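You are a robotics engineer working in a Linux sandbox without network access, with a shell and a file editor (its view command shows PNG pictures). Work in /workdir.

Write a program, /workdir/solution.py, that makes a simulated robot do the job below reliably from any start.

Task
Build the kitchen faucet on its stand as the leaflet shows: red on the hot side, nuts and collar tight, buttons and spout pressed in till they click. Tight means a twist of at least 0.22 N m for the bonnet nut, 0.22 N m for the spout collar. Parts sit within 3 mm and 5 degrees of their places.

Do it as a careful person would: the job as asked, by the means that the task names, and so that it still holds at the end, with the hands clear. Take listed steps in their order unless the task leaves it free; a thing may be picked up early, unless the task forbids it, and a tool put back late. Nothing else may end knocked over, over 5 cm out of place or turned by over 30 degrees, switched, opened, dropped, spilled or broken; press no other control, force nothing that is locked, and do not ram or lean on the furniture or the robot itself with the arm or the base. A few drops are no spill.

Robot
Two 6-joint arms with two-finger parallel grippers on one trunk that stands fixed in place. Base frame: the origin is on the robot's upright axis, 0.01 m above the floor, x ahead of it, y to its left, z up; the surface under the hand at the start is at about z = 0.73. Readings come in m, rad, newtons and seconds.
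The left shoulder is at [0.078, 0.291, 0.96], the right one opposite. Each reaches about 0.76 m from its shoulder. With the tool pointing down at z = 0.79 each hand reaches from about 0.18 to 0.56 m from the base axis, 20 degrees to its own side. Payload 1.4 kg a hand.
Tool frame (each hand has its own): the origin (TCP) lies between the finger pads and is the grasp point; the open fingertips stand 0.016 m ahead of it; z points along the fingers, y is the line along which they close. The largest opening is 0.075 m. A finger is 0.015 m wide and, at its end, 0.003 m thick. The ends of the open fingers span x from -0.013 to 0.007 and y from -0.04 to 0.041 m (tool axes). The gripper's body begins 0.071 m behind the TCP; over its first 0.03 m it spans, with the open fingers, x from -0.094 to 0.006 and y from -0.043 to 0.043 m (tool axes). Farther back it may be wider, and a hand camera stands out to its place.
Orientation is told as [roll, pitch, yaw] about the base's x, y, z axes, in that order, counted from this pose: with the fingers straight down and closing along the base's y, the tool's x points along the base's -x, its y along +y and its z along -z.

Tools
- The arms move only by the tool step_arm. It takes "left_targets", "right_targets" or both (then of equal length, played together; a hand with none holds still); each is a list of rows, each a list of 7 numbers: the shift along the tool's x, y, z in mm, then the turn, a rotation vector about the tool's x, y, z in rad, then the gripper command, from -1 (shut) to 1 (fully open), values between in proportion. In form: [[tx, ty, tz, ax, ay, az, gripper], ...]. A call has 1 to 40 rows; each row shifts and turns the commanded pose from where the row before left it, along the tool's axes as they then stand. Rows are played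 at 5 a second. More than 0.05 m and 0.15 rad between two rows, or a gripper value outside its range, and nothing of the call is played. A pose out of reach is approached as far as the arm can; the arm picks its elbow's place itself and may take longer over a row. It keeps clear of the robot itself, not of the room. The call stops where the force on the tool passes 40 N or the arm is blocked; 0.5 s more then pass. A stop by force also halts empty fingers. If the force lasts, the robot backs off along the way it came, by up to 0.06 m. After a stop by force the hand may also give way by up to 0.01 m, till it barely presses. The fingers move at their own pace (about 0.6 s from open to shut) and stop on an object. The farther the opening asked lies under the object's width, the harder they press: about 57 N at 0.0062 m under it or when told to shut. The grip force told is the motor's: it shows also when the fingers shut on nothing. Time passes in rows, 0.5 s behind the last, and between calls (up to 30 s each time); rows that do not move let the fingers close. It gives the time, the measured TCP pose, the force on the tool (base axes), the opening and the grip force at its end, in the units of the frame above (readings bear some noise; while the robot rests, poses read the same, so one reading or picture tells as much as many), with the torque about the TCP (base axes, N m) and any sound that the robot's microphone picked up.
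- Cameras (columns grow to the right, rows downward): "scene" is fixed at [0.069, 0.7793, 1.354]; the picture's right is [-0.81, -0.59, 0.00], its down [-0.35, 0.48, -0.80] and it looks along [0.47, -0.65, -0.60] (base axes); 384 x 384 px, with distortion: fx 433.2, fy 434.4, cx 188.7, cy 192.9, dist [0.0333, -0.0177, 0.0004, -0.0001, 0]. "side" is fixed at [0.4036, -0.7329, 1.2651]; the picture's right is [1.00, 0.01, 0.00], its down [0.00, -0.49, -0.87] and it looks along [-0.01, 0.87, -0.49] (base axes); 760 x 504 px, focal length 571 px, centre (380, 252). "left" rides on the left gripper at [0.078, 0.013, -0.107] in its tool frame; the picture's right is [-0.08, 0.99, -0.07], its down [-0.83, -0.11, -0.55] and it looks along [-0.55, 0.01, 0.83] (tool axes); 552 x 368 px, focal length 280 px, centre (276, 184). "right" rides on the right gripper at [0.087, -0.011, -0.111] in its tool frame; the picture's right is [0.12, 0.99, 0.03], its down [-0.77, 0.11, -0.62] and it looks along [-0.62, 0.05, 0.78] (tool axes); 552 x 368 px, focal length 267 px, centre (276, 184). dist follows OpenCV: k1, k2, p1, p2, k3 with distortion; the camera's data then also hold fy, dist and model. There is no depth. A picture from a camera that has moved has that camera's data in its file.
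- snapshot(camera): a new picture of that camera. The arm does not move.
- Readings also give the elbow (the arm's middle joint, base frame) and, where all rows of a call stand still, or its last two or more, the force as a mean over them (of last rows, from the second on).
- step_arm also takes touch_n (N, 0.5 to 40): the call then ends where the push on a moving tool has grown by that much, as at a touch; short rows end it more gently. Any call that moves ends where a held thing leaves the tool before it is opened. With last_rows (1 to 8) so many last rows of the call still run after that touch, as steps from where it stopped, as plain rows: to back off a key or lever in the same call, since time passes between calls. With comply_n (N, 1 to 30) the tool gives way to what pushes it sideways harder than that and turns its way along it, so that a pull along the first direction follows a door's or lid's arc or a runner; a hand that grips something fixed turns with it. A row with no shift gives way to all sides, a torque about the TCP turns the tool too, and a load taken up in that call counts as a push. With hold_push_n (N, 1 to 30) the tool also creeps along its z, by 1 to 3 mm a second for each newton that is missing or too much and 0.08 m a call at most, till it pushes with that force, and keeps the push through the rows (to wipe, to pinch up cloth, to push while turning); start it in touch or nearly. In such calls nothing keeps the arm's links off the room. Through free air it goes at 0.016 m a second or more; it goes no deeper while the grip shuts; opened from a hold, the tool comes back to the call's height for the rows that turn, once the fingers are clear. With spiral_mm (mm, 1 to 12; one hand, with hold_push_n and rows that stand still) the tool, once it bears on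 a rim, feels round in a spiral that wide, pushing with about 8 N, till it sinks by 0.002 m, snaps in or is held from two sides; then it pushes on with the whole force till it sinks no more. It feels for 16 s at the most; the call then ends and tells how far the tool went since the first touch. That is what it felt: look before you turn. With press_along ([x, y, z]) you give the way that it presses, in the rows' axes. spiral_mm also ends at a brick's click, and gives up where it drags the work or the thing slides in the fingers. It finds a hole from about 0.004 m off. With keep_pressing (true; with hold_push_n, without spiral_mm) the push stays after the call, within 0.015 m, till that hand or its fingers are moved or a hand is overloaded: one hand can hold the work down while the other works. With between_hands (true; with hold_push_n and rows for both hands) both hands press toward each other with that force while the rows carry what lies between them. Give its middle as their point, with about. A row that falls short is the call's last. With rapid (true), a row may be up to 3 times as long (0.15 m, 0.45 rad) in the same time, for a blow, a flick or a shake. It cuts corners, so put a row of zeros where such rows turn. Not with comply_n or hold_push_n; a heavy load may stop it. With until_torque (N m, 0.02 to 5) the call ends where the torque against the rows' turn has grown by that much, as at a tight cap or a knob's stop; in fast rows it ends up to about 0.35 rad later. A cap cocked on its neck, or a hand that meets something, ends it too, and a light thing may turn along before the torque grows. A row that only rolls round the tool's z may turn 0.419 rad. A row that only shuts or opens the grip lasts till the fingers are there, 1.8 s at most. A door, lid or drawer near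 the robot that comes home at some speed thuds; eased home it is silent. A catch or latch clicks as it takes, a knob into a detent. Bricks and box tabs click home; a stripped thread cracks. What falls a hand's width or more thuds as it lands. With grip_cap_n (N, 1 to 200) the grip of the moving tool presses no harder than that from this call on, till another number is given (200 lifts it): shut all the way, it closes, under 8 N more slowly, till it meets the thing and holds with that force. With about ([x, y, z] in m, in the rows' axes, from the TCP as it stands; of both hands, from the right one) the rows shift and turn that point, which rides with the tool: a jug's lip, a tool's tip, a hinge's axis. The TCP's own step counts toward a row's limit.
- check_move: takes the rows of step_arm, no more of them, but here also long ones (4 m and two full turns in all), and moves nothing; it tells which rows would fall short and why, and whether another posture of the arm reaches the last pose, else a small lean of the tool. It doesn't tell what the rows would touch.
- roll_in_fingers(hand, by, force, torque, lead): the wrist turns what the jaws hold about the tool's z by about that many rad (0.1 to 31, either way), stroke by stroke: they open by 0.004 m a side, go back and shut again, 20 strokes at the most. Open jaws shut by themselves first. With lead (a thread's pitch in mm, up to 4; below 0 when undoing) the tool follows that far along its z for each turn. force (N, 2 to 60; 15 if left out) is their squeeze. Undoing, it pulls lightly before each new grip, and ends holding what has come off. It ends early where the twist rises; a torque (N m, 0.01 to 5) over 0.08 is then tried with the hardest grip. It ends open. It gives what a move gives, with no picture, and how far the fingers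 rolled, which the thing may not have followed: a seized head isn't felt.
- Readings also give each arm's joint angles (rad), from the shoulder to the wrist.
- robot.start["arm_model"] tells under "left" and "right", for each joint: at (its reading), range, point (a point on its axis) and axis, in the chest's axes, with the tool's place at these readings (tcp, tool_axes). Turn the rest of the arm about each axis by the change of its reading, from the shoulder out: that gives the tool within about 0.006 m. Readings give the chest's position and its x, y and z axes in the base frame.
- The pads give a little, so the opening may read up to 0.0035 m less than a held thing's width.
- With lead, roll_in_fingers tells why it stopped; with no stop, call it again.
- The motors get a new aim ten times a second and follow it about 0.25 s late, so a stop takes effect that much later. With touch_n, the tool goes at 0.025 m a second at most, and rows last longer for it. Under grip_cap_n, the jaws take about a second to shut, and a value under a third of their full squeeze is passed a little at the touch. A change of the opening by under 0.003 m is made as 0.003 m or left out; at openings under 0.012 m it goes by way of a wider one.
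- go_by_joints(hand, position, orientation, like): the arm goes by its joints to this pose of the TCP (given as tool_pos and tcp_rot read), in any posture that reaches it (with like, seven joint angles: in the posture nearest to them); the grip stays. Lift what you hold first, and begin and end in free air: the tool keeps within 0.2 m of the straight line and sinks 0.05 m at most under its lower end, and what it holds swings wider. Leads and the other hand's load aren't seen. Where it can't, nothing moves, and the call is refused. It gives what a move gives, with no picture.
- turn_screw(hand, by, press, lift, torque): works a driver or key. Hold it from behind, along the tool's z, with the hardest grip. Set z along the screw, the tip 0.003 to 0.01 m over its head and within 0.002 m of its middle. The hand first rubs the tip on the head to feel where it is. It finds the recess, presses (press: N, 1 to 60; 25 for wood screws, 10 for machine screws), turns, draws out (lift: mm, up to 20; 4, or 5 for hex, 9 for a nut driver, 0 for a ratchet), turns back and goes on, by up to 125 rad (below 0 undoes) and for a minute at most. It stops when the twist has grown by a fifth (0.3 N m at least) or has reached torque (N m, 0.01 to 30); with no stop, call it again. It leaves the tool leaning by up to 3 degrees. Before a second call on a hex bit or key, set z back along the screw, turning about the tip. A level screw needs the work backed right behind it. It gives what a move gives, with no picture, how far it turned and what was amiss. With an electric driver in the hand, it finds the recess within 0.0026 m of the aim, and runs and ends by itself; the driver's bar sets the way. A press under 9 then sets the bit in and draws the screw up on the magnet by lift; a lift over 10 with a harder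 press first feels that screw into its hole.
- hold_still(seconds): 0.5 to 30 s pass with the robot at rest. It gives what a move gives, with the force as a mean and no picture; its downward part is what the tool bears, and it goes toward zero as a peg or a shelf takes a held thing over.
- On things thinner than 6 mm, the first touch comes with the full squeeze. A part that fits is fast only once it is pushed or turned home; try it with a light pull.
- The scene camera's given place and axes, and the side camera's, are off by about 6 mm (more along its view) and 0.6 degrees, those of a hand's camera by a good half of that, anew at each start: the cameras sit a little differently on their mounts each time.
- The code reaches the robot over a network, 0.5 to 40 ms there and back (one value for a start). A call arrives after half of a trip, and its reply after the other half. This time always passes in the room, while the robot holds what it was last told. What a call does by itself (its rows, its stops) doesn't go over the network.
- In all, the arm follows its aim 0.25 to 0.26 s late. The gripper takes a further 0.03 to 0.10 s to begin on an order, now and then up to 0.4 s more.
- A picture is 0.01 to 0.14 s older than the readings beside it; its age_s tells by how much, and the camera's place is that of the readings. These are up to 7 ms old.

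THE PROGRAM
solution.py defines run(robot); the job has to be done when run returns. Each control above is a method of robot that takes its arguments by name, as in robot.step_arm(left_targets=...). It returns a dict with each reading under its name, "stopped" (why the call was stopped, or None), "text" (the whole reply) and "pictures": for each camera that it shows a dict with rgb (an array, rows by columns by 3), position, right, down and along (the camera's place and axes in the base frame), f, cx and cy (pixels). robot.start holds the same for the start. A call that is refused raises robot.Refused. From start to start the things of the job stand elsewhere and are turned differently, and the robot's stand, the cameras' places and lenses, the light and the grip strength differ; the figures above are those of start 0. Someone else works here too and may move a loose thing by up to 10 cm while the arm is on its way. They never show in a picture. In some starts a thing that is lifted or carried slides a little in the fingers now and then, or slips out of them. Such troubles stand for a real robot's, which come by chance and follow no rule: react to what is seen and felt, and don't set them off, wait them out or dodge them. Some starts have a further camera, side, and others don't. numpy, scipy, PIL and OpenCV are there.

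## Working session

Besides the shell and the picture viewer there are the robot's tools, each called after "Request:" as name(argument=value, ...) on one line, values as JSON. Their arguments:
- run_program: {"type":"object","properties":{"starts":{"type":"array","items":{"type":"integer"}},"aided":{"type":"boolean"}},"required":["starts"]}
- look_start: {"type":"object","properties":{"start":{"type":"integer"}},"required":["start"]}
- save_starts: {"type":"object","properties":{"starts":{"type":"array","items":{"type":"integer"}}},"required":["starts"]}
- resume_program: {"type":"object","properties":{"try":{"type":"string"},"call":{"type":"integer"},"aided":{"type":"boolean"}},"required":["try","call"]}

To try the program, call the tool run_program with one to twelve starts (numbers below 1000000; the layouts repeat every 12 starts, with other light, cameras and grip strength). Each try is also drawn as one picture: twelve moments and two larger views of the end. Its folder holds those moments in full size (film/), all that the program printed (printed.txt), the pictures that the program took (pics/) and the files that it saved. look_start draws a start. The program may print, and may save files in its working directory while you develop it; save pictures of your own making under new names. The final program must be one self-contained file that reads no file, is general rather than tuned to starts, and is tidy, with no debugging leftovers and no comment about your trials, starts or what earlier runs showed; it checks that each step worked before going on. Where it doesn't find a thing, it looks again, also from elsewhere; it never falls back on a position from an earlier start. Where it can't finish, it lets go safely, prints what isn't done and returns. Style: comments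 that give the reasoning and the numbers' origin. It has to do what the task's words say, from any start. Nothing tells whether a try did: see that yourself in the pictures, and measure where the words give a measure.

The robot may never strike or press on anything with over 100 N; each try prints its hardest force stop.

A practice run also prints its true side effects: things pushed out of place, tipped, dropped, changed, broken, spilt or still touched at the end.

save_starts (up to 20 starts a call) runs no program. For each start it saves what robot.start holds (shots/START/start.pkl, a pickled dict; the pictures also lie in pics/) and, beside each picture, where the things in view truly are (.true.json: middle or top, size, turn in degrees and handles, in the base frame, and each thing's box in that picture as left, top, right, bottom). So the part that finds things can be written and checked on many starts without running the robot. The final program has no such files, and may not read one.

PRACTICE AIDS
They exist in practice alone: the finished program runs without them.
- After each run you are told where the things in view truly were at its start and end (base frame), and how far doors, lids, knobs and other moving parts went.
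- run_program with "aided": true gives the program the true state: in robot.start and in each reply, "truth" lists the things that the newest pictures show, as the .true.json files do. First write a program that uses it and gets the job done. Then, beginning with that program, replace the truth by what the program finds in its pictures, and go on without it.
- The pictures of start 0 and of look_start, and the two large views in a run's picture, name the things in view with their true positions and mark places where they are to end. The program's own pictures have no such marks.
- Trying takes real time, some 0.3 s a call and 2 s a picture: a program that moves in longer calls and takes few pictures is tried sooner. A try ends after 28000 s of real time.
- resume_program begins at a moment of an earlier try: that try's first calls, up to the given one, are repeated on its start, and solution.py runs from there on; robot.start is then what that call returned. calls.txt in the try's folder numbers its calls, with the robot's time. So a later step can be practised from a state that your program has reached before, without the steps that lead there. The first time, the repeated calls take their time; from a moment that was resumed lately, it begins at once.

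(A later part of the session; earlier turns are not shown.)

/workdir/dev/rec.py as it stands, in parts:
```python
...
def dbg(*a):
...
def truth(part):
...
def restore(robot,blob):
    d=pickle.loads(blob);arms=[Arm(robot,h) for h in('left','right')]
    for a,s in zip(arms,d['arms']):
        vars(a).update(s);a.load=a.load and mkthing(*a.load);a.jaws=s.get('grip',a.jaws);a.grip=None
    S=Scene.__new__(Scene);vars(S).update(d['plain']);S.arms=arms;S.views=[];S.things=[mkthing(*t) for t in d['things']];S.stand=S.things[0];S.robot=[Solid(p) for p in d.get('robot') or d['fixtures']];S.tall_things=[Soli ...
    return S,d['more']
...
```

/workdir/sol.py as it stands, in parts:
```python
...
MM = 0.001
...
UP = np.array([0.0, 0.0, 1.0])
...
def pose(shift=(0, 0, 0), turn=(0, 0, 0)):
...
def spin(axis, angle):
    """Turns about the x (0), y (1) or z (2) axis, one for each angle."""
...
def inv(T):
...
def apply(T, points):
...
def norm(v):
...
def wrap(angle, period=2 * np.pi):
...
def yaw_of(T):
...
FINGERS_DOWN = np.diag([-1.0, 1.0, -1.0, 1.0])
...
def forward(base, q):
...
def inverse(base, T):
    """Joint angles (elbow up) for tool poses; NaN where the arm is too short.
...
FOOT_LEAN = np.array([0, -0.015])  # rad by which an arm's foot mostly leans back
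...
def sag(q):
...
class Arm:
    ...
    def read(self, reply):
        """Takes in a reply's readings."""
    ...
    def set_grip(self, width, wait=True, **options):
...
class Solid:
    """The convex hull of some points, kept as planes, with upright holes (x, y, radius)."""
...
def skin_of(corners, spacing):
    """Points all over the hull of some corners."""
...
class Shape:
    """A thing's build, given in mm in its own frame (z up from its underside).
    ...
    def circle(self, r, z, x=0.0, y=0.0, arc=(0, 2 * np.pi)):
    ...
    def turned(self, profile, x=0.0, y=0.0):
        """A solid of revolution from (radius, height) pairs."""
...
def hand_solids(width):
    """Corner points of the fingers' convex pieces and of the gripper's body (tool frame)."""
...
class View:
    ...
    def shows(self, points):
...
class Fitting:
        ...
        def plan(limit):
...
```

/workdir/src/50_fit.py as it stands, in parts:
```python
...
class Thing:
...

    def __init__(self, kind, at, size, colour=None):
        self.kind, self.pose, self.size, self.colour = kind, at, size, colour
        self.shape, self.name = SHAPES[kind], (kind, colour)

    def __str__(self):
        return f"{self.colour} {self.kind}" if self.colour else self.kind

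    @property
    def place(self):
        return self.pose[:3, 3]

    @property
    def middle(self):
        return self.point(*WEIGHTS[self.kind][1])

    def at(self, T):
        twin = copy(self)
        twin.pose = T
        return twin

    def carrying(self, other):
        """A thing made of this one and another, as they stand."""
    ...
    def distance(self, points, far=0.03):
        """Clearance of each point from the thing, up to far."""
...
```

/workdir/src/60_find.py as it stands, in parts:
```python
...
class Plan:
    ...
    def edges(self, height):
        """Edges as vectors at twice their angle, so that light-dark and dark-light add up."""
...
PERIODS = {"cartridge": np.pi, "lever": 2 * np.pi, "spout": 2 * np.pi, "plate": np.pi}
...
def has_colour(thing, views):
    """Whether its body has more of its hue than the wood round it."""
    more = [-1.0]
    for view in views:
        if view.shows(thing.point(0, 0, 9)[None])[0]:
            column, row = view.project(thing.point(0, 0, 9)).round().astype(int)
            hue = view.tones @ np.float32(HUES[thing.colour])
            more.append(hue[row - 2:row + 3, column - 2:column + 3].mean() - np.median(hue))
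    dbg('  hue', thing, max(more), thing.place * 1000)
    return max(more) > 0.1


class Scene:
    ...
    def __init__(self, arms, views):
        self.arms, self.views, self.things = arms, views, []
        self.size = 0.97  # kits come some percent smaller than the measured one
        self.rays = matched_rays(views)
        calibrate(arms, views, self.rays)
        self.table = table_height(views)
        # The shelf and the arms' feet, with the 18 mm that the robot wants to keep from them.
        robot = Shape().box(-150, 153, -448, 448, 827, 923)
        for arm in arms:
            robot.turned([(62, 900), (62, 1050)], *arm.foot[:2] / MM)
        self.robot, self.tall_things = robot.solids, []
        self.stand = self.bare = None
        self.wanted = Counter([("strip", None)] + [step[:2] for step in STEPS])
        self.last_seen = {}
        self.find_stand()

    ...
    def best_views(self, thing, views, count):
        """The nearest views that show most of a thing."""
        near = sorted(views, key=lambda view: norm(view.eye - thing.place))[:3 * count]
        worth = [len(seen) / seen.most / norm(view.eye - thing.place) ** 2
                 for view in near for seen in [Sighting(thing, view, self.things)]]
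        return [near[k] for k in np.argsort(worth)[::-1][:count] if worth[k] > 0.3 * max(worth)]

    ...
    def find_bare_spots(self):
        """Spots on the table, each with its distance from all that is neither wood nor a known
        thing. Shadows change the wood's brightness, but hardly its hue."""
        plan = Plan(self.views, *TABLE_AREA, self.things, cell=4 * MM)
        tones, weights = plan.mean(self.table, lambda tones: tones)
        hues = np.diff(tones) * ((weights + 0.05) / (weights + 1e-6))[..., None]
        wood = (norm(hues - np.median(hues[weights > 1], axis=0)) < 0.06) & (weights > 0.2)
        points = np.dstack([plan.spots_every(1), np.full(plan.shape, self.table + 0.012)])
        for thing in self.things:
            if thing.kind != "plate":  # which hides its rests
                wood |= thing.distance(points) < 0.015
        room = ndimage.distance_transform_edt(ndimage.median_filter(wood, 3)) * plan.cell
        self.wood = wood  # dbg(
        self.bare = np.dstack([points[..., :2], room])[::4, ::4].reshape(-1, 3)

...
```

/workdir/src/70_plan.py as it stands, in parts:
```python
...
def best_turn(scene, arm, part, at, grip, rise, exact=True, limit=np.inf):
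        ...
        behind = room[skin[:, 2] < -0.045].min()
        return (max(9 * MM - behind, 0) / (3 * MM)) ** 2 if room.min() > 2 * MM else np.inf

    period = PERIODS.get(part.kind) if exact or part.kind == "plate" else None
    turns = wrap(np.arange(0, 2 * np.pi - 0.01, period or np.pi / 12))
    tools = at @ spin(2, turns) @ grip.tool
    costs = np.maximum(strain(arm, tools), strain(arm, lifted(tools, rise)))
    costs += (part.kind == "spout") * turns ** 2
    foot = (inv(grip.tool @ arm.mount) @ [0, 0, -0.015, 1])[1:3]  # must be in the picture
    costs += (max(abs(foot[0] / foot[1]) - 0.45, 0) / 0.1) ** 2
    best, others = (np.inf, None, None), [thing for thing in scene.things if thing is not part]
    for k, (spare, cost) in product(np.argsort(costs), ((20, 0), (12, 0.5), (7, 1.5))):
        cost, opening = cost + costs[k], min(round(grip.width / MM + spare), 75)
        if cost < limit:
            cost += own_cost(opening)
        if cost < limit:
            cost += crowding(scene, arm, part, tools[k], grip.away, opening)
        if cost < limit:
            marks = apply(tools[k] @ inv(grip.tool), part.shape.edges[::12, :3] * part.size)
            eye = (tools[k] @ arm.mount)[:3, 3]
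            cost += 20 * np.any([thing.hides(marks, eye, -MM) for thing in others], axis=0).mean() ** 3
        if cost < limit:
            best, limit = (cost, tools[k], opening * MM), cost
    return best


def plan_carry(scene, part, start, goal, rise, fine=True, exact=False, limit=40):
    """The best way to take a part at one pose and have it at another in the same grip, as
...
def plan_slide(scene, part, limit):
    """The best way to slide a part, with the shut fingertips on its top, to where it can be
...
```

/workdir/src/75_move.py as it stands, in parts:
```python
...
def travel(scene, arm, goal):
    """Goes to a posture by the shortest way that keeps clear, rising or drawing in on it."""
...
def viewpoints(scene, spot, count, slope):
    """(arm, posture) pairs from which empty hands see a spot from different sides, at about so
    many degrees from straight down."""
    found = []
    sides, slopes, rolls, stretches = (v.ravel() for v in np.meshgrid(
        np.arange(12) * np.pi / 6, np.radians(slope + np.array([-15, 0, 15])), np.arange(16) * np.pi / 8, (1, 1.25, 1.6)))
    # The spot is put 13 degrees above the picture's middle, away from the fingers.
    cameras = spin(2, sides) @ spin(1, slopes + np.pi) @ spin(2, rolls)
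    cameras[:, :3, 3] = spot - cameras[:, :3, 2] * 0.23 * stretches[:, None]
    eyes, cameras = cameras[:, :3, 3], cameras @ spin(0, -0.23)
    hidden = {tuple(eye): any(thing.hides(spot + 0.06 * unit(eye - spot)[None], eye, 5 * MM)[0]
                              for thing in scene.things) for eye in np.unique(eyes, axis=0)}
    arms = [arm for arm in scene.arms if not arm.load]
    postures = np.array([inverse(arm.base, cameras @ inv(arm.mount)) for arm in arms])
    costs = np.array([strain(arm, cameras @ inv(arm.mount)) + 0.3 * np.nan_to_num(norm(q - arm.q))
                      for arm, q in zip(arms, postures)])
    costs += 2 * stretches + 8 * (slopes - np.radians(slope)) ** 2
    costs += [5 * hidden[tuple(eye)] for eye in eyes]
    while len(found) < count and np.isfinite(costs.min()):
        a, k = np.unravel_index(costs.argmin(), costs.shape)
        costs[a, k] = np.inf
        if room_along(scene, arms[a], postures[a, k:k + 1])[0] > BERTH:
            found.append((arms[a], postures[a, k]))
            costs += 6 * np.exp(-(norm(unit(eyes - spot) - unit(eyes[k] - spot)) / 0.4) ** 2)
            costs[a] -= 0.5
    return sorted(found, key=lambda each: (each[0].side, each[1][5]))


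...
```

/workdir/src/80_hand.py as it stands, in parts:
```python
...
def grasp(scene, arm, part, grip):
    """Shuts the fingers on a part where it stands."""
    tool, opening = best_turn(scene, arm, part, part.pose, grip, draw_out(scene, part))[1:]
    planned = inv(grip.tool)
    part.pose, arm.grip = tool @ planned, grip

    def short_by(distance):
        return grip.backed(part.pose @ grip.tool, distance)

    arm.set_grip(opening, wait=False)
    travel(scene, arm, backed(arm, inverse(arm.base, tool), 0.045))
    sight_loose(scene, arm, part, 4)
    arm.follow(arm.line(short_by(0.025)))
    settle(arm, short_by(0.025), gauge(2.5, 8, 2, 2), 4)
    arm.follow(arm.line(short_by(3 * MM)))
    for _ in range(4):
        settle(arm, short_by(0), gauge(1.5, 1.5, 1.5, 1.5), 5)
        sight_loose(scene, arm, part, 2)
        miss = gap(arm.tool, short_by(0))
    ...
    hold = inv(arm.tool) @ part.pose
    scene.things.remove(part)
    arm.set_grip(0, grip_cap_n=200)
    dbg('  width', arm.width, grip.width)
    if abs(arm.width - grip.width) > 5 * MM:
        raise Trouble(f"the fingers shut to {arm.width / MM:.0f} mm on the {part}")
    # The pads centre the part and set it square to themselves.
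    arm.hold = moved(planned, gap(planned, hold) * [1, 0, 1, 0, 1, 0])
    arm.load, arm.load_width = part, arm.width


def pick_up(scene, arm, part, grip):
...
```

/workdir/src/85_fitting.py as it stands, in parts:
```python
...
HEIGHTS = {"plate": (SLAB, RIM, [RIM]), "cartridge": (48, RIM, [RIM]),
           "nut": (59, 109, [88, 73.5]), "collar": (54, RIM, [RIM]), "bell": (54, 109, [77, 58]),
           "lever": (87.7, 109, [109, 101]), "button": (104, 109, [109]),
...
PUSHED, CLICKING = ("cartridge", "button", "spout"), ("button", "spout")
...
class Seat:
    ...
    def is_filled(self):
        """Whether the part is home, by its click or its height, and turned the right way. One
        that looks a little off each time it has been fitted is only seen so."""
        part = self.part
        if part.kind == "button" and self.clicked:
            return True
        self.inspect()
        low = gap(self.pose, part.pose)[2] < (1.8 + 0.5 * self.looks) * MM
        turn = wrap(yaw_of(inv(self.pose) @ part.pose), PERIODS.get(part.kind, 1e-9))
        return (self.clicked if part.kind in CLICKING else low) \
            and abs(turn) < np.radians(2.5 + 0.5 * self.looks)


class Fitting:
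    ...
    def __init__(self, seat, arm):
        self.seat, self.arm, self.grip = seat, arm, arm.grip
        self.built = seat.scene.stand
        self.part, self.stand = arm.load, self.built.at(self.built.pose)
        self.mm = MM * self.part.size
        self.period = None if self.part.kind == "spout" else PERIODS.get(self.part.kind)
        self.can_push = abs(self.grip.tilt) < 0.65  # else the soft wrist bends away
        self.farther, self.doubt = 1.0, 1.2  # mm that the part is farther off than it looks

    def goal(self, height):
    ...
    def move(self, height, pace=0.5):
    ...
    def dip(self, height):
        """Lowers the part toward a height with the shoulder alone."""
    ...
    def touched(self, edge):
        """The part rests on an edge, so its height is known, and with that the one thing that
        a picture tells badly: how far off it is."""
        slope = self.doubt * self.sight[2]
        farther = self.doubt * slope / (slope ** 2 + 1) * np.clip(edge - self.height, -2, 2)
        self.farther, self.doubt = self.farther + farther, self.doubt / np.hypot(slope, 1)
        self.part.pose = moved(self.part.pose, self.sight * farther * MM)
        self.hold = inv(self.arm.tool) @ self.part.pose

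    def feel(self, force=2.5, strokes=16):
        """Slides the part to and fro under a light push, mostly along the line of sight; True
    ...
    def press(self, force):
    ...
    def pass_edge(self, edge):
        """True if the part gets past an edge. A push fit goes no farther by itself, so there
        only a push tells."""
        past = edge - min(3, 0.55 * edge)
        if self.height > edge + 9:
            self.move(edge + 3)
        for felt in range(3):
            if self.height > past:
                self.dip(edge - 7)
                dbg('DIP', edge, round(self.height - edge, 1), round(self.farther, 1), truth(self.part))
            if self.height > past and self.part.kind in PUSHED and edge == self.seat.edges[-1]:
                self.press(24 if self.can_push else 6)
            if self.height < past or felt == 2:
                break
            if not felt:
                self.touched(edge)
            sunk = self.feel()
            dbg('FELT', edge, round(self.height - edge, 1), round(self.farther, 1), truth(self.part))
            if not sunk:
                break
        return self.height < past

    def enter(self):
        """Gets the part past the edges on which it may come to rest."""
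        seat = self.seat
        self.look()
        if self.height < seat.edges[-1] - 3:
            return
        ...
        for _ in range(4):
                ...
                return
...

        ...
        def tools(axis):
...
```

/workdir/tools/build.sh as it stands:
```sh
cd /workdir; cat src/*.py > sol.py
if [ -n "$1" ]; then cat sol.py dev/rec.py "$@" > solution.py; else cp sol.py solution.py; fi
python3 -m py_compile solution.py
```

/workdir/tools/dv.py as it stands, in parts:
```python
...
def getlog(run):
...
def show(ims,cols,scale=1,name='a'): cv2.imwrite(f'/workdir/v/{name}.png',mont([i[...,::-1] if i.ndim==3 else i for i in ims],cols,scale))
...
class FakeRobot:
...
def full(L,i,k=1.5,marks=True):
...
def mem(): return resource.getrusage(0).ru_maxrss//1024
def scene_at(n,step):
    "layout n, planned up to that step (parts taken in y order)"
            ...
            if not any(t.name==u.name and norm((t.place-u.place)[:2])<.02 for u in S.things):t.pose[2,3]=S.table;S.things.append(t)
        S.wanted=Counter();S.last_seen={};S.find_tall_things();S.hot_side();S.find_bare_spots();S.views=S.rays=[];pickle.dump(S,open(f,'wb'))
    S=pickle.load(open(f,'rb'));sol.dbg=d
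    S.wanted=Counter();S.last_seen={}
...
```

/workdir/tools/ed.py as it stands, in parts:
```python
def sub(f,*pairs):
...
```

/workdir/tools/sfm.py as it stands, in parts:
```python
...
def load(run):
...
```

```bash
cd /workdir; cat > /tmp/a.py <<'E'
from dv import *
from scipy.optimize import least_squares
R=pickle.load(open('/tmp/lim.pkl','rb'))
def box(P,x,y,z0,z1):
    d=np.stack([P[...,0]-x,abs(P[...,1])-y,np.maximum(z0-P[...,2],P[...,2]-z1)],-1);return norm(np.maximum(d,0))+np.minimum(d.max(-1),0)
from functools import cache
@cache
def sk(w):
    H=hand_solids(w);return [skin_of(H[k],.008) for k in(4,5,6,7)]
D=[([apply(P,s)*1000 for s in sk(w)],apply(P,m[:3,3][None])*1000,apply(P,np.linspace([-.044,0,-.1],[-.044,0,-.2],10))*1000,f*1000) for P,w,m,f,s in R]
def parts(p):
    out=[]
    for H,c,wr,f in D:
        def d(P):return np.minimum(box(P,*p[:4]),np.where(P[:,2]>890,norm(P[:,:2]-f[:2])-p[4],99)).min()
        out.append([min(d(H[0]),d(H[1]))-p[5],d(H[2])-p[6],d(H[3])-p[7],d(c)-p[8]])
    return np.array(out)
r=least_squares(lambda p:parts(p).min(1),[160,395,845,900,60,20,15,15,28.],loss='soft_l1',diff_step=1e-3)
print(r.x);P=parts(r.x)
for k in range(4):
    s=P.argmin(1)==k
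    if s.any():print(k,s.sum(),np.percentile(P.min(1)[s],[0,5,25,50,75,95,100]))
for i in np.argsort(-P.min(1))[:10]:print(P[i],R[i][0][:3,3]*1000,np.degrees(yaw_of(R[i][0]@FINGERS_DOWN)).round(),R[i][1],D[i][1])
E
./py /tmp/a.py
```

```text
[177.2 446.6 751.4 870.5  74.8 -11.2 -19.4 -11.9  -1.8]
0 277 [-4.6 -2.6 -1.2 -0.   1.2  6.1 13.3]
1 22 [-8.4 -8.2 -1.3 -0.3  4.5  6.6  8.4]
2 8 [-1.  -1.  -0.9 -0.1  0.8  1.5  1.5]
3 101 [-17.5  -8.1  -3.5  -0.2   9.2  13.5  15.1]
[51.7 64.1 51.3 15.1] [ 12.5 546.  750. ] 131.0 0.075 [[ 80.7 459.9 831.6]]
[49.6 44.5 49.8 15. ] [258.  234.3 750. ] 55.0 0.02 [[190.4 142.8 829.3]]
[47.6 42.5 47.8 14.1] [256.  234.3 750. ] 55.0 0.02 [[189.6 146.1 830.8]]
[20.8 46.2 27.5 13.6] [204.  288.6 820. ] 18.0 0.075 [[142.5 273.7 941.3]]
[18.6 38.9 19.3 13.5] [247. 278. 750.] 58.0 0.075 [[189.  194.5 841.6]]
[19.6 39.9 20.3 13.5] [248. 278. 750.] 58.0 0.075 [[188.9 191.  840.4]]
[ 86.8  87.1 103.   13.4] [299.  206.5 750. ] -17.0 0.075 [[188.9 245.  821.5]]
[51.7 64.1 51.3 13.4] [ 12.5 546.  750. ] 131.0 0.075 [[ 83.9 458.2 830.1]]
[107.6 102.4 105.5  13.4] [304.  414.3 750. ] 4.0 0.075 [[188.8 412.  823.8]]
[13.3 40.7 24.7 58.9] [176.  178.9 820. ] -0.0 0.075 [[120.6 182.9 947. ]]
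```

```bash
cd /workdir; cat >> /tmp/a.py <<'E'
E
python3 - <<'E'
s=open('/tmp/a.py').read()
s=s.replace("r=least_squares(lambda p:parts(p).min(1),[160,395,845,900,60,20,15,15,28.],loss='soft_l1',diff_step=1e-3)","""r=min([least_squares(lambda p:parts(p).min(1),p0,loss='soft_l1',diff_step=1e-3,bounds=([100,380,780,850,20,0,0,0,10],[200,450,880,950,90,40,40,40,60]),max_nfev=40) for p0 in ([160,430,840,890,50,15,5,10,30.],[150,420,830,900,50,25,15,20,40.])],key=lambda r:r.cost)""")
s+='''
im=np.full((600,1200,3),255,np.uint8)
for (H,c,wr,f),p,r_ in zip(D,P,R):
    side=r_[4];k=p.argmin()
    pt=c[0] if k==3 else np.vstack(H)[box(np.vstack(H),*r.x[:4]).argmin()]
    u=(600+(pt[1]-380)*4) if side else (pt[0]-80)*4
    if (side and pt[0]<150) or (not side and pt[1]<420):cv2.circle(im,(int(u),int((960-pt[2])*4)),3,(255,0,0) if k==3 else (0,0,255),-1)
show([im],1)
'''
open('/tmp/a.py','w').write(s)
E
./py /tmp/a.py
```

```text
[158.8 428.6 805.8 853.7  56.5   7.5   0.    6.9  16.5]
0 267 [-4.5 -2.9 -1.2 -0.1  1.3  7.2 14. ]
1 31 [-9.4 -7.6 -2.3 -0.8  1.   5.5  7.4]
2 8 [-1.2 -1.2 -0.4  0.1  0.4  0.7  0.7]
3 102 [-17.4  -8.3  -4.5   0.1   8.9  13.6  15.1]
[49.3 43.5 49.4 15.1] [258.  234.3 750. ] 55.0 0.02 [[190.4 142.8 829.3]]
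[51.  62.7 50.6 14.8] [ 12.5 546.  750. ] 131.0 0.075 [[ 80.7 459.9 831.6]]
[47.3 41.5 47.4 14.3] [256.  234.3 750. ] 55.0 0.02 [[189.6 146.1 830.8]]
[14.  45.4 30.7 58.9] [176.  178.9 820. ] -0.0 0.075 [[120.6 182.9 947. ]]
[21.3 51.6 33.6 13.7] [204.  288.6 820. ] 18.0 0.075 [[142.5 273.7 941.3]]
[18.3 37.9 18.9 13.7] [247. 278. 750.] 58.0 0.075 [[189.  194.5 841.6]]
[19.3 38.9 20.  13.6] [248. 278. 750.] 58.0 0.075 [[188.9 191.  840.4]]
[86.5 86.1 92.1 13.6] [299.  206.5 750. ] -17.0 0.075 [[188.9 245.  821.5]]
[91.5 99.  92.1 13.5] [304.  414.3 750. ] 4.0 0.075 [[188.8 412.  823.8]]
[91.5 99.  92.1 13.2] [305.  301.9 750. ] -0.0 0.075 [[188.5 307.6 821.5]]
```

View /workdir/v/a.png

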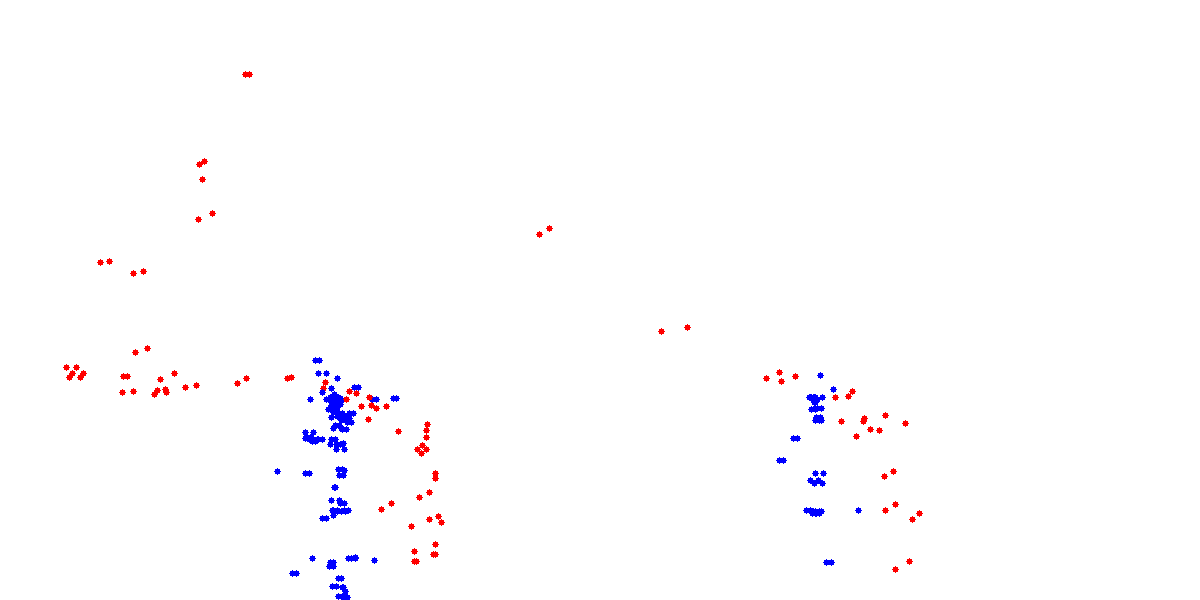

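```bash
cd /workdir; ./py - <<'E'
from dv import *
for f in sorted(glob.glob('runs/03[01]*/states.pkl'))+glob.glob('runs/029*/states.pkl'):
    d=pickle.load(open(f,'rb'))
    if not d:continue
    d=pickle.loads(list(d.values())[0]);e=d['arms'][0]['errors'];foot=np.array([.06,.3,.96])
    base=pose(foot+e[8:],[*e[6:8]+FOOT_LEAN,0]);q=inverse(base,pose([.26,.3,.76])@FINGERS_DOWN)
    p=[0,0,-.08,1];print((forward(base,q)@p-forward(pose(foot),q-e[:6]-sag(q))@p)[:3]*1000,end='')
E
grep -n "found\|hue" runs/031_start28/dbg.txt | grep "cartr" | head -24 | cut -c1-90;  awk '$1>=164 && $1<=293' runs/031_start28/dbg.txt | grep "loose\|SIDE\|TROU\|PRESS\|SWING\|PART" | cut -c1-120
```

```text
[ 1.7 -0.7  3.8][-4.1  0.2  7.9][ 0.6 -1.6  5.6][ 3.4 -2.7  4.5][ 2.8 -3.4  6.7][-3.2 -5.7  8.6][-1.7 -3.2  9.5][ 2.8 -2.2  5.7][ 5.3 -1.2  5.1][6.7 0.6 3.2][-3.5  0.6  7.6]2:65 hue red cartridge -1.0 [255.6 217.7 742.5]
3:65 hue red cartridge 0.48390567 [371.7 198.2 741.9]
4:65 hue red cartridge 0.11683715 [599.3 446.3 742.5]
5:65 hue red cartridge 0.17506161 [456.7 342.2 742. ]
6:65 hue red cartridge 0.18394634 [627.5 464.6 742.5]
7:65 hue red cartridge -0.002388943 [776.2 71.5 742.5]
8:65 hue red cartridge 0.16032568 [590.4 251.6 742.5]
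9:65 hue blue cartridge 0.56247234 [565.5 256.5 742.9]
10:65 hue blue cartridge 0.5878936 [483. 307.7 742.3]
11:65 hue blue cartridge -0.024334162 [143.5 -112.2 742.6]
12:65 hue blue cartridge -1.0 [235. 223.8 742.6]
13:65 hue blue cartridge 0.086750686 [463.5 241.2 742.3]
14:65 hue blue cartridge 0.08604848 [492.1 230.1 742.9]
15:65 hue blue cartridge -0.22407201 [648.8 303.6 741.8]
42:65 found blue cartridge 1.58 [565.5 256.5 742.9]
43:65 hue red cartridge -1.0 [253.5 218. 740. ]
44:65 hue red cartridge 0.4836462 [369.6 199.3 738.7]
45:65 hue red cartridge 0.1632703 [452.6 343.7 738.9]
46:65 hue red cartridge 0.20792437 [438.2 341.8 738.4]
47:65 hue red cartridge 0.12596643 [618.5 254. 738.3]
48:65 hue red cartridge 0.22466359 [602.9 256.4 738.7]
49:65 hue red cartridge 0.24417359 [606.2 446.8 738.5]
50:65 hue red cartridge -1.0 [251.8 217.6 738.4]
51:65 hue red cartridge 0.4836462 [369.2 199.1 738.5]
164 SIDE 0.85 [0.2 0.2 0.8 8.9 -13.1 13. ] ('T', 489, 87, 41, -97.0, 0)
170 PART red cartridge 2.4 ('left', 5)
172 loose red cartridge 0.52 [3.6 -4.9 -3.1 -5.8 -10.1 -22.3]
177 loose red cartridge 0.54 [0.1 -1.1 0.3 -0.2 1.9 -31.3]
191 PRESS 24 -0.4 ('T', 501, 185, 47, 81.0, 3)
194 PRESS 28 -0.6 ('T', 501, 185, 47, 81.0, 3)
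200 SIDE 0.51 [0.3 -0.1 2.3 24.9 -24.2 -56.6] ('T', 501, 185, 47, 81.0, 3)
200 PART red cartridge 2.6 ('left', 5)
202 loose red cartridge 0.55 [1.2 0.4 3.2 -28.1 24.5 40.6]
210 loose red cartridge 0.53 [1.1 -1.4 -1.8 -0.9 -1.8 4.2]
212 loose red cartridge 0.52 [-0.2 -0.2 0.2 0. 1.1 -1.5]
217 PRESS 28 2.9 ('T', 501, 185, 47, 81.0, 3)
227 PRESS 35 1.4 ('T', 500, 185, 47, 82.0, 0)
233 SIDE 0.62 [0.8 -0. 0.4 0.3 -0.8 1544.3] ('T', 500, 185, 47, 82.0, 0)
233 PART red cartridge 3.4 ('left', 5)
235 loose red cartridge 0.53 [1.9 1.4 -1. -2.1 -10.2 1567.6]
235 TROUBLE the red cartridge is turned another way
238 PART red cartridge 4.0 ('left', 5)
240 loose red cartridge 0.52 [-0.4 -2.1 0.5 -2.7 2.5 20.9]
245 loose red cartridge 0.50 [1.3 -1. -0.3 -11.2 2.4 6.5]
248 loose red cartridge 0.51 [-0.2 1.2 -0.1 1.7 -0.3 -9.1]
253 PRESS 28 -0.8 ('T', 500, 184, 47, 83.0, 0)
259 SIDE 0.59 [1. -0.2 -0. -5.5 -5.2 1569.1] ('T', 500, 184, 47, 83.0, 0)
259 PART red cartridge 3.7 ('left', 5)
261 loose red cartridge 0.50 [1.5 -0.3 -0.2 -12.5 -1.9 1583.7]
261 TROUBLE the red cartridge is turned another way
264 PART red cartridge 3.6 ('left', 5)
266 loose red cartridge 0.50 [-1. -1.6 0.4 -1.2 5.5 -6.9]
271 loose red cartridge 0.52 [2. 1.5 -0.1 -7.8 -0.9 -4.4]
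277 loose red cartridge 0.49 [0. 0.6 -0.3 8. -0.2 -2.6]
282 loose red cartridge 0.49 [-0.7 -0.9 -0.3 2. 0.2 -1.2]
287 PRESS 28 -0.9 ('T', 500, 185, 47, 83.0, 0)
293 SIDE 0.60 [0.4 -0.1 0.1 -3.9 -7.4 22.9] ('T', 500, 185, 47, 83.0, 0)
293 PART blue cartridge 3.6 ('left', 20)
```

```bash
cd /workdir; cat > /tmp/e.py <<'E'
from ed import *
sub('src/60_find.py','''        # The shelf and the arms' feet, with the 18 mm that the robot wants to keep from them.
        robot = Shape().box(-150, 153, -448, 448, 827, 923)
        for arm in arms:
            robot.turned([(62, 900), (62, 1050)], *arm.foot[:2] / MM)
''','''        # The shelf and the arms' feet, as wide as check_move finds them.
        robot = Shape().box(-150, 177, -447, 447, 795, 872)
        for arm in arms:
            robot.turned([(74, 860), (74, 1050)], *arm.foot[:2] / MM)
''','''        near = sorted(views, key=lambda view: norm(view.eye - thing.place))[:3 * count]
''','''        near = sorted([view for view in views if view.shows(thing.marks).any()],
                      key=lambda view: norm(view.eye - thing.place))[:2 * count]
''',"    dbg('  hue', thing, max(more), thing.place * 1000)\n","",
'''        room = ndimage.distance_transform_edt(ndimage.median_filter(wood, 3)) * plan.cell
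''','''        # A floor may have the same hue. What lies between the things, or near them, is table.
        between = Solid([thing.place + s * UP for thing in self.things for s in (-1, 1)])
        room = ndimage.distance_transform_edt(ndimage.median_filter(wood, 3)) * plan.cell
        room *= between.distance(points) < 0.02
''','''        self.last_seen = {}
''','''        self.last_seen, self.failed_tools = {}, []
''')
sub('src/50_fit.py','''    def at(self, T):
        twin''','''    @property
    def marks(self):
        """A few points on its edges."""
        return apply(self.pose, self.shape.edges[::12, :3] * self.size)

    def at(self, T):
        twin''')
sub('src/70_plan.py','''            marks = apply(tools[k] @ inv(grip.tool), part.shape.edges[::12, :3] * part.size)
            eye = (tools[k] @ arm.mount)[:3, 3]
''','''            marks, eye = part.at(tools[k] @ inv(grip.tool)).marks, (tools[k] @ arm.mount)[:3, 3]
''','''    foot = (inv(grip''','''    for failed in scene.failed_tools:  # another try should be a different one
        costs += 3 * np.exp(-norm(norm((tools - failed)[:, :3] * [3, 3, 3, 30])) ** 2)
    foot = (inv(grip''')
sub('src/80_hand.py','''    arm.set_grip(opening, wait=False)
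    travel(''','''    scene.failed_tools.append(tool)  # until it has worked
    arm.set_grip(opening, wait=False)
    travel(''','''    arm.load, arm.load_width = part, arm.width
''','''    arm.load, arm.load_width = part, arm.width
    scene.failed_tools.pop()
''')
sub('src/75_move.py','''    # The spot is put 13 degrees above the picture's middle, away from the fingers.
''','''    # The spot is put 15 degrees above the picture's middle and 17 aside, clear of the fingers.
''','cameras @ spin(0, -0.23)','cameras @ spin(1, 0.3) @ spin(0, -0.26)')
sub('src/85_fitting.py','(54, 109, [77, 58])','(54, 109, [77])',
'''        turn = wrap(yaw_of(inv(self.pose) @ part.pose), PERIODS.get(part.kind, 1e-9))
        return''','''        turn = yaw_of(inv(self.pose) @ part.pose) * (part.kind in ("lever", "spout"))
        return''',
'''        self.farther, self.doubt = 1.0, 1.2  # mm that the part is farther off than it looks
''','''        # By how many mm the part is farther off than it looks: wide ones look a little near,
        # and of thin ones a picture tells least.
        self.farther, self.doubt = (1.5, 1.2) if self.grip.width > 0.03 else (0.5, 2.0)
''','np.clip(edge - self.height, -2, 2)','np.clip(edge - self.height, -4, 4)')
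between('src/85_fitting.py','''        past = edge - min(3''','''    def enter(self)''','''        pushed, kind = self.part.kind in PUSHED, self.part.kind
        past = edge - min(9 if kind == "cartridge" and self.can_push else 3, 0.55 * edge)
        if self.height > edge + 9:
            self.move(edge + 3)
        for felt in range(3):
            if self.height > past:
                self.dip(edge - 7)
                dbg('DIP', edge, round(self.height - edge, 1), round(self.farther, 1), truth(self.part))
            if self.height > past and pushed:
                self.press(24 + 7 * felt if self.can_push else 6)
            if self.height < past or self.seat.clicked:
                return True
            if not felt:
                self.touched(edge)
            if felt == 2 or not (self.feel() or pushed and self.can_push):
                return self.height < past
            dbg('FELT', edge, round(self.height - edge, 1), round(self.farther, 1), truth(self.part))

''')
sub('dev/rec.py',"S.last_seen={(t[0]","S.failed_tools=[];S.last_seen={(t[0]")
sub('tools/dv.py',"    S.wanted=Counter();S.last_seen={}\n","    S.wanted=Counter();S.last_seen={};S.failed_tools=[];S.robot=newrobot(S.arms)\n","def scene_at(n,step):",'''def newrobot(arms):
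    r=Shape().box(-150, 177, -447, 447, 795, 872)
    for a in arms:r.turned([(74, 860), (74, 1050)], *a.foot[:2] / MM)
    return r.solids
def state(run,key=None):
    "the scene kept at a STATE call"
    g=dict(vars(sol));exec(open('/workdir/dev/rec.py').read().split('def keep')[1].join(['import pickle\\ndef keep','']).split('job=run')[0],g)
    L=getlog(run);D=pickle.load(open(f'/workdir/runs/{run}/states.pkl','rb'));key=key or min(D)
    S,more=g['restore'](FakeRobot({**L[0][2],**{k:v for e in L[:key+1] for k,v in e[2].items() if k[:5] in('left_','right')}}),D[key]);S.robot=newrobot(S.arms);return S
def scene_at(n,step):''')
E
PYTHONPATH=tools python3 /tmp/e.py; tools/build.sh dev/m8.py; cat > /tmp/a.py <<'E'
from dv import *
S=state('031_start32',575)
b=[t for t in S.things if t.kind=='bell'][0];sp=[t for t in S.things if t.kind=='spout'][0];P=sp.pose
print(b.place*1000,sp.place*1000,np.degrees(yaw_of(P)),S.arms[0].mount[:3,3]*1000)
f=lambda r:(round(float(r[0]),1),r[1] and (r[1].side,round(np.degrees(r[2].tilt)),round(r[2].cost,1)))
for turn in (20,45,70,100,140,180):
    sp.pose=P@spin(2,np.radians(turn));print(turn,f(plan_carry(S,b,b.pose,None,0,False,limit=100)),round(plan_slide(S,b,60)[0],1),end='; ')
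    sp.pose=P;print(f(plan_carry(S,sp,P,P@spin(2,np.radians(turn)),0,False,True,100)))
S.things.remove(sp);print('nospout',f(plan_carry(S,b,b.pose,None,0,False,limit=100)))
E
./py /tmp/a.py
```

```text
[750.3 295.6 752.8] [691.8 258.2 752.8] -46.202397604733235 [  80.6   10.6 -109.5]
20 (inf, None) 6.5; (35.9, ('left', 45, 14.3))
45 (inf, None) 6.1; (35.8, ('left', 45, 14.3))
70 (inf, None) 6.1; (36.0, ('left', 45, 14.3))
100 (inf, None) 6.1; (inf, None)
140 (inf, None) 6.1; (inf, None)
180 (inf, None) 6.1; (inf, None)
nospout (2.6, ('left', 55, 0.0))
```

```bash
cd /workdir && wc -l src/* && ls && ls tools dev
```

```text
    25 src/00_head.py
   125 src/10_kin.py
   208 src/20_arm.py
   149 src/30_shapes.py
    66 src/35_parts.py
    95 src/40_view.py
   210 src/50_fit.py
   116 src/55_calib.py
   370 src/60_find.py
   198 src/70_plan.py
   167 src/75_move.py
   200 src/80_hand.py
   344 src/85_fitting.py
   197 src/90_job.py
  2470 total
__pycache__
dev
lib0.py
pics
py
runs
shots
sol.py
solution.py
src
start0
tools
v
dev:
m1.py
m10.py
m2.py
m3.py
m4.py
m5.py
m6.py
m7.py
m8.py
m9.py
rec.py

tools:
all.sh
bias.py
both.sh
build.sh
d.sh
dv.py
ed.py
lay.sh
lint.py
mont.py
moves.py
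resume.sh
sfm.py
starts.py
t.sh
```

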